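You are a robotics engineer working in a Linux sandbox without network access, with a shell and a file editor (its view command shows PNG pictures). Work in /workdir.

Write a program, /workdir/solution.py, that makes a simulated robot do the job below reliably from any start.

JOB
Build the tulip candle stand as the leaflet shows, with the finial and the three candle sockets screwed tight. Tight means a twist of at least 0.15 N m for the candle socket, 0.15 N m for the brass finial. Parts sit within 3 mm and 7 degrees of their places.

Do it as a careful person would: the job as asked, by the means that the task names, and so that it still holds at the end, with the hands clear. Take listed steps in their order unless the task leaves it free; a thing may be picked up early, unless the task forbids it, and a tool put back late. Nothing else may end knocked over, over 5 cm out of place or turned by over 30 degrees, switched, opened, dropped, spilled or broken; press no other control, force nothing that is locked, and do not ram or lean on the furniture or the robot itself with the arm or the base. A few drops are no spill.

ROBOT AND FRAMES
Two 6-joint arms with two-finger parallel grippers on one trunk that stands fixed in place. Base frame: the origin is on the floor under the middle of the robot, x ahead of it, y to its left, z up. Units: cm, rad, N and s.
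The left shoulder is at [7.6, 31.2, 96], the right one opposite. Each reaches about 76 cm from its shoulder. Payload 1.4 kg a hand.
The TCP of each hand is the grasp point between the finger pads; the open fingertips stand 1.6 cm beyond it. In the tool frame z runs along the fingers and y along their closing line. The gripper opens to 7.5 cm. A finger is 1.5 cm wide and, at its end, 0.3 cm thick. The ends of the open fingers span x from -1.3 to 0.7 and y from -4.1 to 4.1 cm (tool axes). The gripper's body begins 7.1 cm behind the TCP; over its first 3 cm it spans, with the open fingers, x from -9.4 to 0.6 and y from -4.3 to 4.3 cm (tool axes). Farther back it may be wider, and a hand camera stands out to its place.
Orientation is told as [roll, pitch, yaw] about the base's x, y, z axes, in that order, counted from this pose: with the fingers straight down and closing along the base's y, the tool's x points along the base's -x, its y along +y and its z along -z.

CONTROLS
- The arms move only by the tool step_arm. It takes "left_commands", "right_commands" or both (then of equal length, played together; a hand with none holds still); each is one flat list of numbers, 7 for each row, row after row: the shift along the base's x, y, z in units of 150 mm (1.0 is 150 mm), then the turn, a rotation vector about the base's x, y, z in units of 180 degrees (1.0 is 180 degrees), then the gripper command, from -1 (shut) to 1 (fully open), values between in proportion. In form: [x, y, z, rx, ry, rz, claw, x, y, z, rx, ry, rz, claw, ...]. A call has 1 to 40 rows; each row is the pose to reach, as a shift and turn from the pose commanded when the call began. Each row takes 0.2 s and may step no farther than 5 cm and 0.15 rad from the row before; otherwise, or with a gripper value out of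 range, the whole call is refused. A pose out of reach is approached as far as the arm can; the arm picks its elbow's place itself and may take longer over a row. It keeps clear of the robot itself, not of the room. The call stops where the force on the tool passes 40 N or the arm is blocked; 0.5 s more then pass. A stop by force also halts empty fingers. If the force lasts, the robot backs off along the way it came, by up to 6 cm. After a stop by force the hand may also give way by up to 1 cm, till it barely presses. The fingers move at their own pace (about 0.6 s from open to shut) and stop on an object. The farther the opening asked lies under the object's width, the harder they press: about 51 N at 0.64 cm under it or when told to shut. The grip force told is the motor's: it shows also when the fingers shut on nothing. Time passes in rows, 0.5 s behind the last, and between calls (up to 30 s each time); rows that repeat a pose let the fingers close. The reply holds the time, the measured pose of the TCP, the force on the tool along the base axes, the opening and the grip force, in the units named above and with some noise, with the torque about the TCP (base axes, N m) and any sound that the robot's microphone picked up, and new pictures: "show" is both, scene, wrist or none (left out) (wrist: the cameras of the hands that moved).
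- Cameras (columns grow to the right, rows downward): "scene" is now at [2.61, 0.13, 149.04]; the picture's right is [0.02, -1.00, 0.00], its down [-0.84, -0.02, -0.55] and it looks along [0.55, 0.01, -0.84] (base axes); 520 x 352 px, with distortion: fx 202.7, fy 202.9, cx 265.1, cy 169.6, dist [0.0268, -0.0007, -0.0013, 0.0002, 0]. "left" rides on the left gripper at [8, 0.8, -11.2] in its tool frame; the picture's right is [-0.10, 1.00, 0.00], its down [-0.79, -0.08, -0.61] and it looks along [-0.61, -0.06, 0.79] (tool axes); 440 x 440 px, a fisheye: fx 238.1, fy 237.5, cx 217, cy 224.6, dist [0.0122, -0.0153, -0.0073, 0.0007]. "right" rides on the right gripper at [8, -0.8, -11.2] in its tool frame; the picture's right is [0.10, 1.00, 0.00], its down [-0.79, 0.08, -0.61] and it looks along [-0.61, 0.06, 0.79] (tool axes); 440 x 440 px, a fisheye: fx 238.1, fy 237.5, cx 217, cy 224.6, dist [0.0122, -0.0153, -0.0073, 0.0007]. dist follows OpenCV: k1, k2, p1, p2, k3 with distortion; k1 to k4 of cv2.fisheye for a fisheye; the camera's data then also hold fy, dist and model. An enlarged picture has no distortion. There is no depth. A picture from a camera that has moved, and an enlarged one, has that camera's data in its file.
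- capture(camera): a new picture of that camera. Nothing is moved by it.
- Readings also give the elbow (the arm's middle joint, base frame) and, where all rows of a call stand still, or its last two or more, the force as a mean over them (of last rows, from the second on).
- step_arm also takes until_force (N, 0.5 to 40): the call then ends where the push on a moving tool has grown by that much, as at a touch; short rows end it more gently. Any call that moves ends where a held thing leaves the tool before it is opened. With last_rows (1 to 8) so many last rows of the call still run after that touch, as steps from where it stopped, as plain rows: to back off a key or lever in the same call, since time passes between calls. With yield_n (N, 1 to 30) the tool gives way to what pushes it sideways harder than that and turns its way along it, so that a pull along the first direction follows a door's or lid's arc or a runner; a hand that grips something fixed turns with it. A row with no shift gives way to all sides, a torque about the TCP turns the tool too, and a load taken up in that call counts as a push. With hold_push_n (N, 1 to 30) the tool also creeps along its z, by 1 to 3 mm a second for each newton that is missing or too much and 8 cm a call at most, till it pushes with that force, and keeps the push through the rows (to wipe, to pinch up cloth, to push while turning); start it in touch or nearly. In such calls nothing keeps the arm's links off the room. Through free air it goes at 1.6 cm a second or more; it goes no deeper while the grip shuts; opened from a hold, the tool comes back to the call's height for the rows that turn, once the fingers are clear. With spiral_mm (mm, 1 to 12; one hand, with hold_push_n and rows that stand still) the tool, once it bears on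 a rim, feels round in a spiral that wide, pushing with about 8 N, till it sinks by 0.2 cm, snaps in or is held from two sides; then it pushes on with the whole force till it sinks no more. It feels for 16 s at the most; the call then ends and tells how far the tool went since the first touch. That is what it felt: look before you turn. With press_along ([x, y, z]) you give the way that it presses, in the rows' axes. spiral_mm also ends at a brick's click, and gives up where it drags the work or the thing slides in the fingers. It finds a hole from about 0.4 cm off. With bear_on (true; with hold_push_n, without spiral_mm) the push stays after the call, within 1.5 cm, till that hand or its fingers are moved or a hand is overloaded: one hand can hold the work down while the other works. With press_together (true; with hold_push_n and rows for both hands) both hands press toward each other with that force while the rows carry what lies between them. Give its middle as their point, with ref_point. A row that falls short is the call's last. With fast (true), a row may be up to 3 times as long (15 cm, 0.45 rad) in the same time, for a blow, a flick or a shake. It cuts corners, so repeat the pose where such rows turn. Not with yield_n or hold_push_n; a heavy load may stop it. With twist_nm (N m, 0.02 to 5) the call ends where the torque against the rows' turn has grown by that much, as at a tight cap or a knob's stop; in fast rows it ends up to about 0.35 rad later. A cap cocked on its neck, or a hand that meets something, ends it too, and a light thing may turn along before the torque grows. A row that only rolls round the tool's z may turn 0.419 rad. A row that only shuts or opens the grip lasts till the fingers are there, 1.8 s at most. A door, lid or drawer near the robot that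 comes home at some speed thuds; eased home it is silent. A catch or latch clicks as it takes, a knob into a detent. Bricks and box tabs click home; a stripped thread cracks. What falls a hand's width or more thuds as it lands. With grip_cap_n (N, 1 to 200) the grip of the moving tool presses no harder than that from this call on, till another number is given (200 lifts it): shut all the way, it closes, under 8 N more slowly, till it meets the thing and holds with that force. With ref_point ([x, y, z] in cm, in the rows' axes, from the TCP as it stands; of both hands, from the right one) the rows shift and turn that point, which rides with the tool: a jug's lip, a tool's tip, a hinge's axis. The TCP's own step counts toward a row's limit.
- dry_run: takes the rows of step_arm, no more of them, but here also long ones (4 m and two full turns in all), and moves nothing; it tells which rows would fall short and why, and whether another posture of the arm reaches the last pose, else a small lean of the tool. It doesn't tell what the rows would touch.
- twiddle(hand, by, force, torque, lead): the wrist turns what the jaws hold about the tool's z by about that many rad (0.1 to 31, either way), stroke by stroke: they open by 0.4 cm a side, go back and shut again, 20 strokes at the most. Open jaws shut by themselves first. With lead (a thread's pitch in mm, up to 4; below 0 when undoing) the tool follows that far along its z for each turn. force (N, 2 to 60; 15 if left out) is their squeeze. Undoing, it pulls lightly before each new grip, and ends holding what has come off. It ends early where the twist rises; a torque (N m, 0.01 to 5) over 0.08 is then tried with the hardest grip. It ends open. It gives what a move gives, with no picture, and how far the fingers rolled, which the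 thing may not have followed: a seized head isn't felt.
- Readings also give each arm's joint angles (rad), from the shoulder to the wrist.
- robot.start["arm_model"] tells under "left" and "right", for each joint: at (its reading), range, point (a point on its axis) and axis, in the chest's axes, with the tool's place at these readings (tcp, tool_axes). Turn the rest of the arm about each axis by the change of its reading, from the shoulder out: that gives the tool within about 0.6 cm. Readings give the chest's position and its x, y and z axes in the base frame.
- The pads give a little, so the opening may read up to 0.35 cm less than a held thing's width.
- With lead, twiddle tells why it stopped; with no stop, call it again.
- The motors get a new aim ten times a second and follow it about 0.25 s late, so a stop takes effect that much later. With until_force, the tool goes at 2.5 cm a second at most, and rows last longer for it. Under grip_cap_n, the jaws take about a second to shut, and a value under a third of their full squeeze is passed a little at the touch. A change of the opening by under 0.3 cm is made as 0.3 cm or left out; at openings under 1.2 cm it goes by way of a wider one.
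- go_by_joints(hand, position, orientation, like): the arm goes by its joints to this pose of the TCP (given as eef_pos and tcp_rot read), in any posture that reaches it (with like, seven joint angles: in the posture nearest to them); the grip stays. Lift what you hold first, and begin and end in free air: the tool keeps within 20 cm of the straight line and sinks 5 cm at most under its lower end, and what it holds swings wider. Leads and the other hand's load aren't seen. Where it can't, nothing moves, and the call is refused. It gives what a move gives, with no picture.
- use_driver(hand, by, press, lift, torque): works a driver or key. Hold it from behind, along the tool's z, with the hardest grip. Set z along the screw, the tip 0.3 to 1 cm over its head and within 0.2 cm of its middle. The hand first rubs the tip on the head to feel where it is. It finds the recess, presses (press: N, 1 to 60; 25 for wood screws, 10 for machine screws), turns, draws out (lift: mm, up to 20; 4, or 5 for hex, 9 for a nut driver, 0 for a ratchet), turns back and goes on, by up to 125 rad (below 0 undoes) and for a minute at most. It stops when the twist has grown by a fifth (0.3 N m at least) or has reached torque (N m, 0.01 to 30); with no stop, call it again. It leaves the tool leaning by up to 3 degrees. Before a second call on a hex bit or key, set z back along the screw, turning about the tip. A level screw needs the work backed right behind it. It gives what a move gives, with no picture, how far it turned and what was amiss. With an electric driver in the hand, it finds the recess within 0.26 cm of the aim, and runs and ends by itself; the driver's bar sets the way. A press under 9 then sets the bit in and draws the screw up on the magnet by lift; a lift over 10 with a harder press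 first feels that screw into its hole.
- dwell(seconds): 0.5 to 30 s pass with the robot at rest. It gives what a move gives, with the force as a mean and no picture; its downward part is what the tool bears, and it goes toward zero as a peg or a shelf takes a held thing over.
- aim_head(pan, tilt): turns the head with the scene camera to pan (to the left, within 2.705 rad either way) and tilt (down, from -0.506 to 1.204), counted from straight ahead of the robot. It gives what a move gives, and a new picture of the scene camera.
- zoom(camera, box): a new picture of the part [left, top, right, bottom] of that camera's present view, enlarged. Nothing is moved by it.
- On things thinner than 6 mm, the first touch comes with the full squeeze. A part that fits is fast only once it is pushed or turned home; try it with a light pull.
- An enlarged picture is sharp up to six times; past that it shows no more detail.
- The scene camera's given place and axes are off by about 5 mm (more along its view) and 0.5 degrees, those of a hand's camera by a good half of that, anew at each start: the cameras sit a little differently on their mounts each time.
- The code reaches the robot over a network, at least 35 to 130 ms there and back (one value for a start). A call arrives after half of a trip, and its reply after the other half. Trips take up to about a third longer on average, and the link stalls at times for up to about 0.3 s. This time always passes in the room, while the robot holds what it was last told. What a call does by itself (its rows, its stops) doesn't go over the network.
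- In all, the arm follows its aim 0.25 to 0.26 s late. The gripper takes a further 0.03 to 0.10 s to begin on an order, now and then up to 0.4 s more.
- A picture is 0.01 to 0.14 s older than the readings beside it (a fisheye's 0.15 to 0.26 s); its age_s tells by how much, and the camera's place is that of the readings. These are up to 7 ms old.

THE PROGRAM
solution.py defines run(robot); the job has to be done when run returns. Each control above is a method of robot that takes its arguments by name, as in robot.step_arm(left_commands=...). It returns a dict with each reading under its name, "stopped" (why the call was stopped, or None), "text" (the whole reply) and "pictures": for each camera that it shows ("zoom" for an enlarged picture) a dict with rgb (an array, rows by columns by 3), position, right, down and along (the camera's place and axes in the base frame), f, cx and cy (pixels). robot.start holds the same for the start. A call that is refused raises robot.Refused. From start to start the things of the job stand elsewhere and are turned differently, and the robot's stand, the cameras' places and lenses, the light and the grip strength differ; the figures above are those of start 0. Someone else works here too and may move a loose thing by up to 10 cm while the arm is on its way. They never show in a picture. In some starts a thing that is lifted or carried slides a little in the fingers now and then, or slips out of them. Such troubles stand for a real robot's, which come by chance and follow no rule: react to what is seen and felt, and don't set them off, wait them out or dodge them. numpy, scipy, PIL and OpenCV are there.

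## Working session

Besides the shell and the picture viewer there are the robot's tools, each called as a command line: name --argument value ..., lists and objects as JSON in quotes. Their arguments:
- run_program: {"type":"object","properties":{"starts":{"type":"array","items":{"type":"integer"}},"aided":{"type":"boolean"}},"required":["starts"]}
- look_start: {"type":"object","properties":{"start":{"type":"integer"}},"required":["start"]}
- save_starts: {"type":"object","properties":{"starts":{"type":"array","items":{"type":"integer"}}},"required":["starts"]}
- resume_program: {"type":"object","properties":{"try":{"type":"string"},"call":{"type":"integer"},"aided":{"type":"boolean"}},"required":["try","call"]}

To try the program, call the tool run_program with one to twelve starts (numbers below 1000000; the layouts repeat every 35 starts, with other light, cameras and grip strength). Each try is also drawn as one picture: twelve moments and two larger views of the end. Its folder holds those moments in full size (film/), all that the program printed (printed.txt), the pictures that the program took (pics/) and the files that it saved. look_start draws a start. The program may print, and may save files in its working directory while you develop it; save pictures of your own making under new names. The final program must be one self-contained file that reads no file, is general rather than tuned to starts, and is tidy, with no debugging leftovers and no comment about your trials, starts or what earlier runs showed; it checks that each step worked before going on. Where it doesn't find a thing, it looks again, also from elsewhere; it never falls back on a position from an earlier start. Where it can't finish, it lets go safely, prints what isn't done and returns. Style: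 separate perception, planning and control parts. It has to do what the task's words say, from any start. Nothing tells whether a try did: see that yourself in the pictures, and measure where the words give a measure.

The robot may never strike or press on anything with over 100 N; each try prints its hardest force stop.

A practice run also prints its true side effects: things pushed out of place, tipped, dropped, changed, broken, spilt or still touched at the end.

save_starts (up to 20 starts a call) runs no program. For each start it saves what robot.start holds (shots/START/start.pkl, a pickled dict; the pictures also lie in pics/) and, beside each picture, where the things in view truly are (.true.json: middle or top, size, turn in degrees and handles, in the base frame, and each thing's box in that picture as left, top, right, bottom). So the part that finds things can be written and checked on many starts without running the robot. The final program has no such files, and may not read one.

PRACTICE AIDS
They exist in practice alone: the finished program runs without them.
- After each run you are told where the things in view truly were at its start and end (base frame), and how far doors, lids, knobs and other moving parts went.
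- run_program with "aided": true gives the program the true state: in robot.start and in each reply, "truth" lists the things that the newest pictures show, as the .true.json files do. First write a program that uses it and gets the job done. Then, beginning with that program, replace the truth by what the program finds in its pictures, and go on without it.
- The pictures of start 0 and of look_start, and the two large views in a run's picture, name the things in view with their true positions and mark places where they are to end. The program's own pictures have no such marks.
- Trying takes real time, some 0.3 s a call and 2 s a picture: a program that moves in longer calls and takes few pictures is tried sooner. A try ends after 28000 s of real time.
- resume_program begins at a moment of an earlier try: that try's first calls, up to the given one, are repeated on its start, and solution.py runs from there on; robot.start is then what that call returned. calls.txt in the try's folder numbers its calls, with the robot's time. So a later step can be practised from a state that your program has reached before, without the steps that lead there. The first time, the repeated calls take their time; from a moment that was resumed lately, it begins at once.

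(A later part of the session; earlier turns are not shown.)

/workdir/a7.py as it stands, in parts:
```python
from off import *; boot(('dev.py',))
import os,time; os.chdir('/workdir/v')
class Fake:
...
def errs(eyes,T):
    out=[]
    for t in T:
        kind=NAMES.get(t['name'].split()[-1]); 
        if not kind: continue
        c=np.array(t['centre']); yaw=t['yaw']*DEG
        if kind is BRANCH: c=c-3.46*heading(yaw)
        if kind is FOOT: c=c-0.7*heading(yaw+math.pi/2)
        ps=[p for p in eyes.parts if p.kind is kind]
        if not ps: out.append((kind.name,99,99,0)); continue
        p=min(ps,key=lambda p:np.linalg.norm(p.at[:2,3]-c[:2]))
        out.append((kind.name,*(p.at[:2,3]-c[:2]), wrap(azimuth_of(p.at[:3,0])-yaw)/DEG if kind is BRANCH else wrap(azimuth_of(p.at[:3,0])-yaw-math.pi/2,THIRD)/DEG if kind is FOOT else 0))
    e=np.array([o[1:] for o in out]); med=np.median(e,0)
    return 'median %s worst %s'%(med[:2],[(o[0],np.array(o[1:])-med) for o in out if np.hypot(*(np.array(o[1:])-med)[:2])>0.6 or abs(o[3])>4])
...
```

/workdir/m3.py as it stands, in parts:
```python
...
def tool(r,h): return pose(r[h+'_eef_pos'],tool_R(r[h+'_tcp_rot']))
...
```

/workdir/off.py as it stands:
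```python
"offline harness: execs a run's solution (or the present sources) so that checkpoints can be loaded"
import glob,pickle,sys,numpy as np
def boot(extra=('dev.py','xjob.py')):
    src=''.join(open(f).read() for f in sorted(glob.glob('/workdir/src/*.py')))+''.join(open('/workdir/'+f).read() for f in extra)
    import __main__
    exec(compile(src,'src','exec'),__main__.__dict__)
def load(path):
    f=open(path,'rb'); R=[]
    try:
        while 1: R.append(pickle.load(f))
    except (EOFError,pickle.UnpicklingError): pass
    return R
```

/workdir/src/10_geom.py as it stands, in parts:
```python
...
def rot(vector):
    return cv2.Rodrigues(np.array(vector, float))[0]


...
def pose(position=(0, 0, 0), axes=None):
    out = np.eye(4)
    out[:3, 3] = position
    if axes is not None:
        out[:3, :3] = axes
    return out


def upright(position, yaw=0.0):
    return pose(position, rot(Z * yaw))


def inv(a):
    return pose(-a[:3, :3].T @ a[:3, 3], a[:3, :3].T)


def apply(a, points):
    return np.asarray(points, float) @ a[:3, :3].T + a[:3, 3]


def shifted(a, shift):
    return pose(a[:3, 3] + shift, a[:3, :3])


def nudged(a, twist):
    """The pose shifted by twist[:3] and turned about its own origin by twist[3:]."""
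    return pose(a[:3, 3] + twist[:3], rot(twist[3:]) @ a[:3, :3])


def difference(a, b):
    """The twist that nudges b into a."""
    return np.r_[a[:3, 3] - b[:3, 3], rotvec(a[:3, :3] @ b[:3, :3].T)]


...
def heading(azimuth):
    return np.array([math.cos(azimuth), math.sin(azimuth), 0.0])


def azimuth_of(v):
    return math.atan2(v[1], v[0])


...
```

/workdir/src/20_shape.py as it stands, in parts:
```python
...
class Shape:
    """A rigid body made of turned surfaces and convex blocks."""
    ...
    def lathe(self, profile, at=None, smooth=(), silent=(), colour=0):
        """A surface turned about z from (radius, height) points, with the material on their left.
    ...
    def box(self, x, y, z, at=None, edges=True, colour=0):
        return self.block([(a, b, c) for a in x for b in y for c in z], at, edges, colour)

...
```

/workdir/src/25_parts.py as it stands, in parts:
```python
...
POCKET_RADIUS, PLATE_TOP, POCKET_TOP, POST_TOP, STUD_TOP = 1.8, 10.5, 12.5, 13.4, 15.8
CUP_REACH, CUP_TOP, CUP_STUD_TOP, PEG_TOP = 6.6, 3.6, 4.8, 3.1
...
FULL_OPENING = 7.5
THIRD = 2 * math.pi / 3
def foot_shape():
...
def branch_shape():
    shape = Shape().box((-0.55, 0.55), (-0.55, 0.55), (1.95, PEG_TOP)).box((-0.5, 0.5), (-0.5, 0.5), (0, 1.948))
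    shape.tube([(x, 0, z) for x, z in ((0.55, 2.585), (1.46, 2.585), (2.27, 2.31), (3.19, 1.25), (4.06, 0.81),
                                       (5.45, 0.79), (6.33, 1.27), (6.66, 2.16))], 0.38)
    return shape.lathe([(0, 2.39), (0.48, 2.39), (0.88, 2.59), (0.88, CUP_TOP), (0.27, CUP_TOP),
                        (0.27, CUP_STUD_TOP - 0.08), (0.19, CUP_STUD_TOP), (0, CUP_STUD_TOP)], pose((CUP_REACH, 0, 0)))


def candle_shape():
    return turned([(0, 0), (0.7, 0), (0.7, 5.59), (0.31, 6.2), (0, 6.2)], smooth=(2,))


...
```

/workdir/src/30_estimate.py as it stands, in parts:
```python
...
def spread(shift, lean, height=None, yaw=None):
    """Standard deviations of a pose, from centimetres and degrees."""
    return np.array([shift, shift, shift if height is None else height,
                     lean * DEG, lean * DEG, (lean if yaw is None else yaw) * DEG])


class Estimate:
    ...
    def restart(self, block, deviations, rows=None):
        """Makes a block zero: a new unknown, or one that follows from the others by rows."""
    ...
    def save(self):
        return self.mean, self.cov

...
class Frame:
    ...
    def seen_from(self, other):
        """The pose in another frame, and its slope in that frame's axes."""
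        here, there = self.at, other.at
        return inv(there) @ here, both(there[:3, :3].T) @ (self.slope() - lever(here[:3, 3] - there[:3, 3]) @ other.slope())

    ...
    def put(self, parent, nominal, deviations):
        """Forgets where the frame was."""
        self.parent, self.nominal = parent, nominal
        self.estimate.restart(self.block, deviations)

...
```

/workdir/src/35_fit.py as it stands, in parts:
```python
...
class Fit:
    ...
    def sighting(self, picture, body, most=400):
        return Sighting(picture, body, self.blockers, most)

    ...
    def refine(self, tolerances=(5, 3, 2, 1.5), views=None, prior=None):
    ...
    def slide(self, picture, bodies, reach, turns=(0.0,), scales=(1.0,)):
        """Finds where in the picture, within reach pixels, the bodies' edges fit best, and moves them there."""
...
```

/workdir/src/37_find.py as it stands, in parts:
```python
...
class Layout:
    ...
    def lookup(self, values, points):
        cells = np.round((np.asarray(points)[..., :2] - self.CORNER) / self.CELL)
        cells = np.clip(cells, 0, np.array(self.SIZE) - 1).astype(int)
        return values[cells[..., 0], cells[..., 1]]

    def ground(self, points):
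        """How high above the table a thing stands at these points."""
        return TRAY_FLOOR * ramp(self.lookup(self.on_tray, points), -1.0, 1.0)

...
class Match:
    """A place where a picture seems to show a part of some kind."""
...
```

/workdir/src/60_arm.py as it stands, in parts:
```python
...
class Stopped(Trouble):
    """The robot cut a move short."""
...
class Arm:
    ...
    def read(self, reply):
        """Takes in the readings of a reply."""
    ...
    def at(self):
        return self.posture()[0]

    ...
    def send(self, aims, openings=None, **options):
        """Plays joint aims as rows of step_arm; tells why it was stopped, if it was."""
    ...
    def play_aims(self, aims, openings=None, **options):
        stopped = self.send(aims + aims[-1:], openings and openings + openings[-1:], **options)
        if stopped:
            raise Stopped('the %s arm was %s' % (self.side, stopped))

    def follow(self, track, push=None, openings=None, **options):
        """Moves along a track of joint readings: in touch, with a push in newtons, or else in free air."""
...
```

```bash
cd /workdir; cat > ed.py <<'EOF'
#!/usr/bin/env python
"""ed.py < patch.  Blocks:  @@@ file / <<<< / old / ==== / new / >>>>   ('....' line in old = everything between). Bad blocks are saved to failed.patch"""
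import sys,re,glob
text=sys.stdin.read(); path=None; bad=[]
for m in re.finditer(r'^@@@ (\S+)\n|^<<<<\n(.*?)^====\n(.*?)^>>>>\n',text,re.S|re.M):
    if m.group(1): path=(glob.glob('/workdir/src/%s*'%m.group(1)) or ['/workdir/'+m.group(1)])[0]; continue
    old,new=m.group(2),m.group(3); s=open(path).read()
    try:
        if '....\n' in old:
            head,tail=old.split('....\n'); tail=tail.rstrip('\n'); head=head.rstrip('\n'); assert s.count(head)==1,'head x%d'%s.count(head)
            a=s.index(head); b=s.index(tail,a+len(head)) if tail else len(s)
            s=s[:a]+new+s[b:]
        else:
            if s.count(old)!=1: old,new=old.rstrip('\n'),new.rstrip('\n')
            assert s.count(old)==1,'x%d'%s.count(old); s=s.replace(old,new)
        open(path,'w').write(s)
    except (AssertionError,ValueError) as e:
        print('FAILED',path,e,repr(old[:70])); bad.append('@@@ %s\n%s'%(path.split('/')[-1],m.group(0)))
open('/workdir/failed.patch','w').write(''.join(bad))
EOF
chmod +x ed.py
./ed.py <<'EOF'
@@@ 60
<<<<
FINGERS_DOWN = np
....
class Link:
====
>>>>
<<<<
                print('     settled in', attempt, np.linalg.norm(error) * 10, error * 10)
====
>>>>
<<<<
        reply = getattr(self.robot, name)(**arguments)
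====
        try:
            reply = getattr(self.robot, name)(**arguments)
        except self.robot.Refused as refusal:
            raise Trouble('the robot refused %s: %s' % (name, refusal)) from None
>>>>
<<<<
raise Stopped('the %s arm was %s' % (self.side, stopped))
====
raise Trouble('the %s arm stopped: %s' % (self.side, stopped))
>>>>
<<<<
    def strain(self):
....
    def grip(self
====
    def bear(self, push):
        """Exerts a push where the hand is."""
        self.follow([self.joints] * 3, push)

>>>>
<<<<
        return self.send([self.aim] * 2, [opening] * 2, **options)
====
        self.play_aims([self.aim], [opening], **options)

    def grips(self, kind):
        """Whether the fingers are shut on something as wide as a kind of part."""
        return self.opening == 0 and abs(self.width + 0.08 - 2 * kind.grip_radius) < 0.35
>>>>
@@@ 10
<<<<
DEG = math.pi / 180
====
DEG = math.pi / 180
FINGERS_DOWN = np.diag([-1.0, 1.0, -1.0])
>>>>
<<<<
from scipy.spatial.transform import Rotation
====
from scipy.spatial.transform import Rotation


class Trouble(Exception):
    """A step did not go as it should."""

>>>>
<<<<
def lean_of(a):
....
====
def lean_of(a):
    return math.acos(min(1.0, max(-1.0, a[2, 2])))


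def pointing(azimuth, tilt):
    """Tool axes with the closing line level and the fingers tilted from straight down toward an azimuth."""
    return rot(Z * azimuth) @ rot(-Y * tilt) @ FINGERS_DOWN


def attitude(tool):
    """The azimuth and the tilt in which a tool is pointing."""
    return azimuth_of(tool[:3, 1]) - math.pi / 2, math.pi - lean_of(tool)


def eased(count):
    t = np.arange(1, count + 1) / count
    return t * t * (3 - 2 * t)


def line(start, goal, stride=1.5):
    """Tool poses, one a row, along a straight way that begins and ends gently."""
    twist = difference(goal, start)
    count = math.ceil(1.5 * max(np.linalg.norm(twist[:3]) / stride, np.linalg.norm(twist[3:]) / 0.08) + 0.5)
    return [nudged(start, share * twist) for share in eased(count)]

>>>>
@@@ 25
<<<<
class Kind:
....
FINGER_TIP =
====
def turned(profile, smooth=()):
    return Shape().lathe(profile, smooth=smooth)


class Kind:
    """One kind of part.

    bulk lists upright cylinders (x, y, radius, bottom, top) that enclose it. It is gripped on a round side of
    grip_radius that stands grip_at along its x, with the fingertips tip_height above its bottom. stored is its shape
    together with its holder. A search for it begins where its tint shows, taken as the point mark, and must score likeness.
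    """

    def __init__(self, name, shape, bulk, weight, grip_radius, tip_height, squeeze, likeness, grip_at=0.0,
                 count=3, tint='brass', mark=None, stored=None, yaws=(0.0,), screws=False):
        self.name, self.shape, self.bulk, self.weight = name, shape, np.array(bulk, float), weight
        self.count, self.tint, self.stored, self.likeness = count, tint, stored or shape, likeness
        self.rests, self.round, self.screws = [upright((0, 0, 0), yaw) for yaw in yaws], len(yaws) == 1, screws
        self.grip_radius, self.tip_height, self.squeeze, self.grip_at = grip_radius, tip_height, squeeze, grip_at
        self.opening = min(2 * grip_radius + 1.6, FULL_OPENING)
        self.height = self.bulk[:, 4].max()
        self.lift = max(3.5, self.height - tip_height + 0.6)
        back, front = np.min(self.bulk[:, 0] - self.bulk[:, 2]), np.max(self.bulk[:, 0] + self.bulk[:, 2])
        self.middle = np.array([(back + front) / 2, 0, self.height / 2])
        self.size = math.hypot(front - back, self.height) / 2
        self.mark = self.middle if mark is None else np.array(mark, float)
        self.grip_point = np.array([grip_at, 0, tip_height + 0.6])

    def __repr__(self):
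        return self.name


FOOT = Kind('foot', foot_shape(),
            [(0, 0, 6.8, 0, 2.6), (0, 0, 2.9, 2.6, POCKET_TOP), (0, 0, 0.85, POCKET_TOP, POST_TOP),
             (0, 0, 0.4, POST_TOP, STUD_TOP)]
            + [(*(r * heading(k * THIRD))[:2], 0.7, 9.7, 10.9) for k in range(3) for r in (3.6, 5.0, 6.4)],
            weight=17.0, grip_radius=0.48, tip_height=10.0, squeeze=200, likeness=0.28, grip_at=6.46,
            count=1, mark=(0, 0, PLATE_TOP), yaws=np.arange(0, 120, 6) * DEG)
BRANCH = Kind('branch', branch_shape(),
              [(0, 0, 0.8, 0, PEG_TOP), (1.6, 0, 0.7, 1.9, 3.0), (3.0, 0, 0.7, 0.8, 2.3), (4.4, 0, 0.7, 0.4, 1.2),
               (CUP_REACH, 0, 0.9, 0.6, CUP_TOP), (CUP_REACH, 0, 0.3, CUP_TOP, CUP_STUD_TOP)],
              weight=0.8, grip_radius=0.88, tip_height=2.3, squeeze=200, likeness=0.33, grip_at=CUP_REACH,
              mark=(3.3, 0, 1.2), stored=branch_shape().box((-1.0, 1.0), (-1.0, 1.0), (0, 1.8), edges=False),
              yaws=np.arange(0, 360, 10) * DEG)
DISC = Kind('locking disc', turned([(0.42, 0.01), (0.42, 0), (2.59, 0), (2.59, 0.9), (0.42, 1.1), (0.42, 0.01)]),
            [(0, 0, 2.6, 0, 1.1)], weight=0.8, grip_radius=2.59, tip_height=0.15, squeeze=25, likeness=0.55, count=1)
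FINIAL = Kind('finial', turned([(0, 0), (1.33, 0), (1.33, 1.8), (0.5, 2.41), (0.78, 3.09), (0.13, 4.3), (0, 4.3)]),
              [(0, 0, 1.35, 0, 2.1), (0, 0, 0.8, 2.1, 4.3)], weight=0.5, grip_radius=1.33, tip_height=0.35, squeeze=25,
              likeness=0.45, count=1, mark=(0, 0, 1.2), screws=True)
PAN = Kind('wax pan', turned([(0.36, 0.01), (0.36, 0), (2.78, 0), (2.78, 0.96), (2.66, 0.96), (2.66, 0.15), (0.36, 0.15),
                              (0.36, 0.01)]),
           [(0, 0, 2.8, 0, 1.0)], weight=0.3, grip_radius=2.78, tip_height=0.15, squeeze=20, likeness=0.5)
SOCKET = Kind('candle socket', turned([(0, 0), (1.435, 0), (1.435, 2.4), (1.28, 2.7), (0.9, 2.7), (0.75, 2.52), (0.75, 1.2),
                                       (0, 1.2)], smooth=(2, 5)),
              [(0, 0, 1.45, 0, 2.7)], weight=0.5, grip_radius=1.435, tip_height=1.15, squeeze=25, likeness=0.6, screws=True)
CANDLE = Kind('candle', candle_shape(), [(0, 0, 0.7, 0, 6.7)], weight=0.1, grip_radius=0.7, tip_height=2.8, squeeze=12,
              likeness=0.38, tint='wax', stored=candle_shape().lathe([(0, 0), (1.385, 0), (1.385, 1.4), (0.7, 1.4)]))
GLASS = Kind('glass', turned([(1.7, 0.01), (1.7, 0), (1.88, 0), (1.88, 1.68), (1.88, 2.19), (2.76, 4.34), (2.52, 5.66),
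                              (2.3, 7.18), (2.82, 9.04), (2.61, 9.04), (2.1, 7.18), (1.7, 0.01)], smooth=(4, 5, 6, 7, 10)),
             [(0, 0, 1.9, 0, 2.5), (0, 0, 2.85, 2.5, 9.05)], weight=0.5, grip_radius=2.8, tip_height=3.6, squeeze=15,
             likeness=0.3, tint='ruby')
SEARCH_ORDER = FOOT, GLASS, BRANCH, PAN, DISC, SOCKET, FINIAL, CANDLE

# The leaflet's steps: the kind, the kind that carries it, its poses on that, and how far above them it begins to enter.
LEAFLET = [
    (BRANCH, FOOT, [upright(POCKET_RADIUS * heading(k * THIRD) + PLATE_TOP * Z, k * THIRD) for k in range(3)], 2.0),
    (DISC, FOOT, [pose((0, 0, 13.6))], 2.2),
    (FINIAL, FOOT, [pose((0, 0, 14.7))], 1.1),
    (PAN, BRANCH, [pose((CUP_REACH, 0, CUP_TOP))], 1.2),
    (SOCKET, BRANCH, [pose((CUP_REACH, 0, CUP_TOP + 0.15))], 1.05),
    (CANDLE, BRANCH, [pose((CUP_REACH, 0, CUP_TOP + 1.35))], 1.5),
    (GLASS, BRANCH, [pose((CUP_REACH, 0, CUP_TOP + 0.15))], 7.9)]

>>>>
@@@ 35
<<<<
    def run(self):
....
    def retry(self
====
    def seek(self, picture, bodies):
        """Finds bodies, all together, in a picture in which they are too uncertain to be refined at once."""
        sightings = [s for s in (self.sighting(picture, body, 150) for body in bodies) if len(s) >= 12]
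        doubt = np.median([s.doubt() for s in sightings]) if sightings else 0
        if doubt > 2:
            bodies, pixels = [s.body for s in sightings], np.vstack([s.pixels for s in sightings])
            warp = min(0.03, 0.5 * doubt / np.sqrt(np.sum(pixels.var(axis=0))))
            wide = doubt > 10
            self.slide(picture, bodies, min(3 * doubt + 4, 150), (0, -warp, warp) if wide else (0.0,),
                       (1, 1 - 1.5 * warp, 1 + 1.5 * warp) if wide else (1.0,))
            self.refine((5, 3), [(picture, body) for body in bodies], self.estimate.save())

    def run(self, groups):
        """Finds group after group of bodies in each picture, then fits them all together."""
        for picture in self.pictures:
            for group in groups:
                self.seek(picture, group)
        return self.refine()

>>>>
@@@ 37
<<<<
        self.middle = apply(at, kind.middle)
====

    def gap(self, part):
        """How far, seen from above, it lies from a part."""
        mine, other = (apply(thing.at, np.c_[thing.kind.bulk[:, :2], thing.kind.bulk[:, 3:].mean(axis=1)])[:, :2]
                       for thing in (self, part))
        apart = np.linalg.norm(mine[:, None] - other, axis=2) - self.kind.bulk[:, 2:3] - part.kind.bulk[:, 2]
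        return apart.min()
>>>>
EOF
python a7.py 2>&1 | grep -v '#' | cut -c1-330
```

```text
0 29.5s lost [] median [ 1.4  -0.54] worst []
   1.4s median [ 1.37 -0.5 ] worst []
   1.4s median [ 1.2  -0.48] worst []
1 18.6s lost [glass, wax pan, locking disc, candle socket] median [-0.38  0.37] worst [('wax pan', array([17.18, -0.02,  0.  ])), ('glass', array([ 8.62, -0.15,  0.  ])), ('wax pan', array([ 8.58, -0.02,  0.  ])), ('locking disc', array([99.38, 98.63,  0.  ])), ('candle socket', array([ 8.58, -0.09,  0.  ]))]
   1.8s median [-0.34  0.3 ] worst [('wax pan', array([17.18, -0.01,  0.  ])), ('glass', array([ 8.62, -0.14,  0.  ])), ('wax pan', array([ 8.58, -0.01,  0.  ])), ('locking disc', array([99.34, 98.7 ,  0.  ])), ('candle socket', array([ 8.57, -0.09,  0.  ]))]
   1.6s median [-0.28  0.28] worst [('wax pan', array([17.19, -0.06,  0.  ])), ('glass', array([ 8.61, -0.22,  0.  ])), ('wax pan', array([ 8.59, -0.06,  0.  ])), ('locking disc', array([99.28, 98.72,  0.  ])), ('candle socket', array([ 8.54, -0.08,  0.  ]))]
2 22.2s lost [] median [-0.07  0.63] worst [('foot', array([ 0.62, -0.05, -0.2 ]))]
   1.7s median [-0.11  0.63] worst [('foot', array([ 0.62, -0.03, -0.12]))]
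   2.2s median [-0.18  0.57] worst [('foot', array([ 0.62, -0.01, -0.24]))]
3 17.9s lost [] median [0.26 0.27] worst []
   1.9s median [0.23 0.26] worst []
   1.7s median [0.36 0.29] worst [('branch', array([-0.55,  0.34,  0.35]))]
4 12.8s lost [] median [0.62 0.18] worst [('foot', array([ 0.57, -0.33,  0.04]))]
   1.5s median [0.65 0.19] worst [('foot', array([ 0.57, -0.35, -0.02]))]
   1.7s median [0.6  0.19] worst [('foot', array([ 0.58, -0.36, -0.16]))]
5 11.5s lost [] median [-0.97 -0.45] worst []
   1.2s median [-0.94 -0.45] worst [('foot', array([0.56, 0.22, 0.17]))]
   1.5s median [-0.88 -0.42] worst [('foot', array([0.55, 0.24, 0.18]))]
6 16.1s lost [] median [-0.18 -0.93] worst [('foot', array([ 0.76,  0.24, -0.9 ])), ('branch', array([-0.13, -0.04,  4.82])), ('branch', array([-0.37,  0.02,  6.85]))]
   1.3s median [-0.18 -0.88] worst [('foot', array([ 0.79,  0.23, -0.97])), ('branch', array([-0.03, -0.05,  4.53])), ('branch', array([-0.3 ,  0.03,  6.84])), ('branch', array([ 0.59,  0.18, -0.4 ]))]
   1.6s median [-0.15 -0.87] worst [('foot', array([ 0.79,  0.25, -0.98])), ('branch', array([-0.06, -0.05,  4.54])), ('branch', array([-0.32,  0.03,  6.83]))]
7 12.7s lost [glass, locking disc, candle socket] median [2.18 0.29] worst [('wax pan', array([7.83, 0.11, 0.  ])), ('glass', array([ 7.77, -0.04,  0.  ])), ('wax pan', array([-0.77, -0.49,  0.  ])), ('glass', array([-0.62, -0.71,  0.  ])), ('glass', array([-0.83, -0.64,  0.  ])), ('wax pan', array([-0.53, -0.55,  0.  ])), ('loc
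   1.3s median [2.03 0.29] worst [('wax pan', array([7.98, 0.07, 0.  ])), ('glass', array([ 7.94, -0.09,  0.  ])), ('wax pan', array([-0.62, -0.53,  0.  ])), ('glass', array([-0.45, -0.74,  0.  ])), ('glass', array([-0.66, -0.69,  0.  ])), ('wax pan', array([-0.37, -0.57,  0.  ])), ('locking disc', array([96.97, 98.71,  0.  ])),
   1.2s median [2.04 0.26] worst [('wax pan', array([7.64, 0.04, 0.  ])), ('glass', array([ 7.52, -0.13,  0.  ])), ('wax pan', array([-0.96, -0.56,  0.  ])), ('glass', array([-0.82, -0.85,  0.  ])), ('glass', array([-1.08, -0.73,  0.  ])), ('wax pan', array([-0.7 , -0.65,  0.  ])), ('locking disc', array([96.96, 98.74,  0.  ])),
8 10.9s lost [glass] median [ 0.38 -0.4 ] worst [('foot', array([0.57, 0.31, 0.2 ])), ('glass', array([-8.63, -0.12,  0.  ]))]
   1.0s median [ 0.47 -0.41] worst [('foot', array([0.55, 0.3 , 0.06])), ('glass', array([-8.75, -0.12,  0.  ]))]
   1.0s median [ 0.45 -0.41] worst [('foot', array([ 0.54,  0.29, -0.05])), ('glass', array([-8.8 , -0.17,  0.  ]))]
9 12.7s lost [] median [ 0.51 -0.71] worst [('foot', array([ 0.6 ,  0.15, -0.15])), ('glass', array([ 0.26, -0.58,  0.  ])), ('glass', array([ 0.42, -0.46,  0.  ]))]
   1.0s median [ 0.52 -0.69] worst [('foot', array([ 0.61,  0.13, -0.19])), ('glass', array([ 0.24, -0.59,  0.  ])), ('glass', array([ 0.39, -0.48,  0.  ]))]
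   1.2s median [ 0.5  -0.62] worst [('foot', array([ 0.63,  0.12, -0.29])), ('wax pan', array([-0.43,  0.42,  0.  ])), ('glass', array([ 0.18, -0.64,  0.  ])), ('glass', array([ 0.38, -0.56,  0.  ])), ('glass', array([ 0.28, -0.54,  0.  ]))]
```

```bash
cd /workdir; ./ed.py <<'EOF'
@@@ 30
<<<<
    def attach(self, parent, deviations):
....
    def loosen(self, deviations):
====
    def attach(self, parent, deviations, keep=np.eye(6)):
        """Lets the frame ride on another parent from where it is now; keep maps the doubt that it takes along."""
        nominal, rows = self.seen_from(parent)
        self.parent, self.nominal = parent, nominal
        self.estimate.restart(self.block, deviations, keep @ rows)

>>>>
@@@ 37
<<<<
    def __init__(self, kind, at, score):
        self.kind, self.at, self.score = kind, at, score
====
    def __init__(self, camera, kind, at, score):
        self.camera, self.kind, self.at, self.score = camera, kind, at, score
>>>>
<<<<
            found += [Match(kind, shifted(rest, spots[members[i]] - mark), scores[i]) for i in np.argsort(-scores)[:12:3]]
====
            found += [Match(picture.camera, kind, shifted(rest, spots[members[i]] - mark), scores[i])
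                      for i in np.argsort(-scores)[:12:3]]
>>>>
@@@ 40
<<<<
    def lay(self, part, at, doubt):
....
    def find(self
====
    def lay(self, part, at, source, way):
        """Takes a part to stand on the table or a tray, where a way from a pose that rides on a source comes down."""
        edge = abs(self.layout.lookup(self.layout.on_tray, at[:3, 3])) < 2.5
        keep = np.diag([1.0, 1, 0, 0, 0, 1])
        keep[:2, 2] = -way[:2] / way[2]
        part.put(source, inv(source.at) @ at, np.zeros(6))
        part.attach(self.table, spread(0.5, 0.2, 0.3 if edge else 0.03, 0.1 if part.kind.round else 6), keep)
        part.nominal[2, 3] = self.layout.ground(at[:3, 3])

>>>>
<<<<
                self.lay(part, at, 0.5)
====
                self.lay(part, at, match.camera, at[:3, 3] - match.camera.at[:3, 3])
>>>>
EOF
sed -i 's/if kind is FOOT: c=c-0.7\*heading(yaw+math.pi\/2)//' a7.py; python a7.py 0 2 3 4 5 6 9 2>&1 | grep -v '#' | cut -c1-250
```

```text
0 23.2s lost [] median [ 0.19 -0.07] worst []
   1.3s median [0.49 0.42] worst []
   1.5s median [0.28 0.08] worst []
2 21.7s lost [] median [0.38 0.1 ] worst []
   1.8s median [-0.15  0.78] worst []
   1.9s median [-0.65  0.16] worst []
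3 19.0s lost [] median [ 0.07 -0.04] worst []
   1.2s median [-0.35 -0.06] worst []
   1.5s median [0.39 0.57] worst [('candle', array([-0.96, -0.03,  0.  ])), ('glass', array([ 0.71, -0.38,  0.  ])), ('branch', array([-1.2 ,  0.46,  1.31])), ('branch', array([-1.18,  0.21,  1.18])), ('candle', array([-0.94,  0.23,  0.  ])), ('glass
4 11.1s lost [] median [-0.08 -0.33] worst []
   1.3s median [ 0.63 -0.02] worst []
   2.1s median [ 0.22 -0.17] worst [('candle', array([0.66, 0.27, 0.  ])), ('branch', array([ 0.98, -0.05, -1.38])), ('branch', array([ 0.92,  0.15, -1.17])), ('candle', array([0.69, 0.07, 0.  ])), ('candle', array([ 0.74, -0.05,  0.  ])), ('branch',
5 11.4s lost [] median [-0.08 -0.15] worst []
   1.3s median [ 0.09 -0.33] worst []
   1.5s median [ 0.1  -0.21] worst []
6 15.0s lost [] median [ 0.23 -0.42] worst []
   1.3s median [ 0.52 -0.09] worst []
   1.5s median [ 0.46 -0.26] worst [('branch', array([ 0.61,  0.  , -0.36])), ('branch', array([ 0.62,  0.07, -0.6 ])), ('branch', array([ 0.64,  0.26, -0.59]))]
9 13.7s lost [] median [ 0.24 -0.45] worst [('wax pan', array([-0.42,  0.5 ,  0.  ]))]
   1.3s median [ 0.52 -0.48] worst [('wax pan', array([-0.53,  0.51,  0.  ]))]
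   1.6s median [ 0.54 -0.16] worst [('wax pan', array([-0.59,  0.52,  0.  ]))]
```

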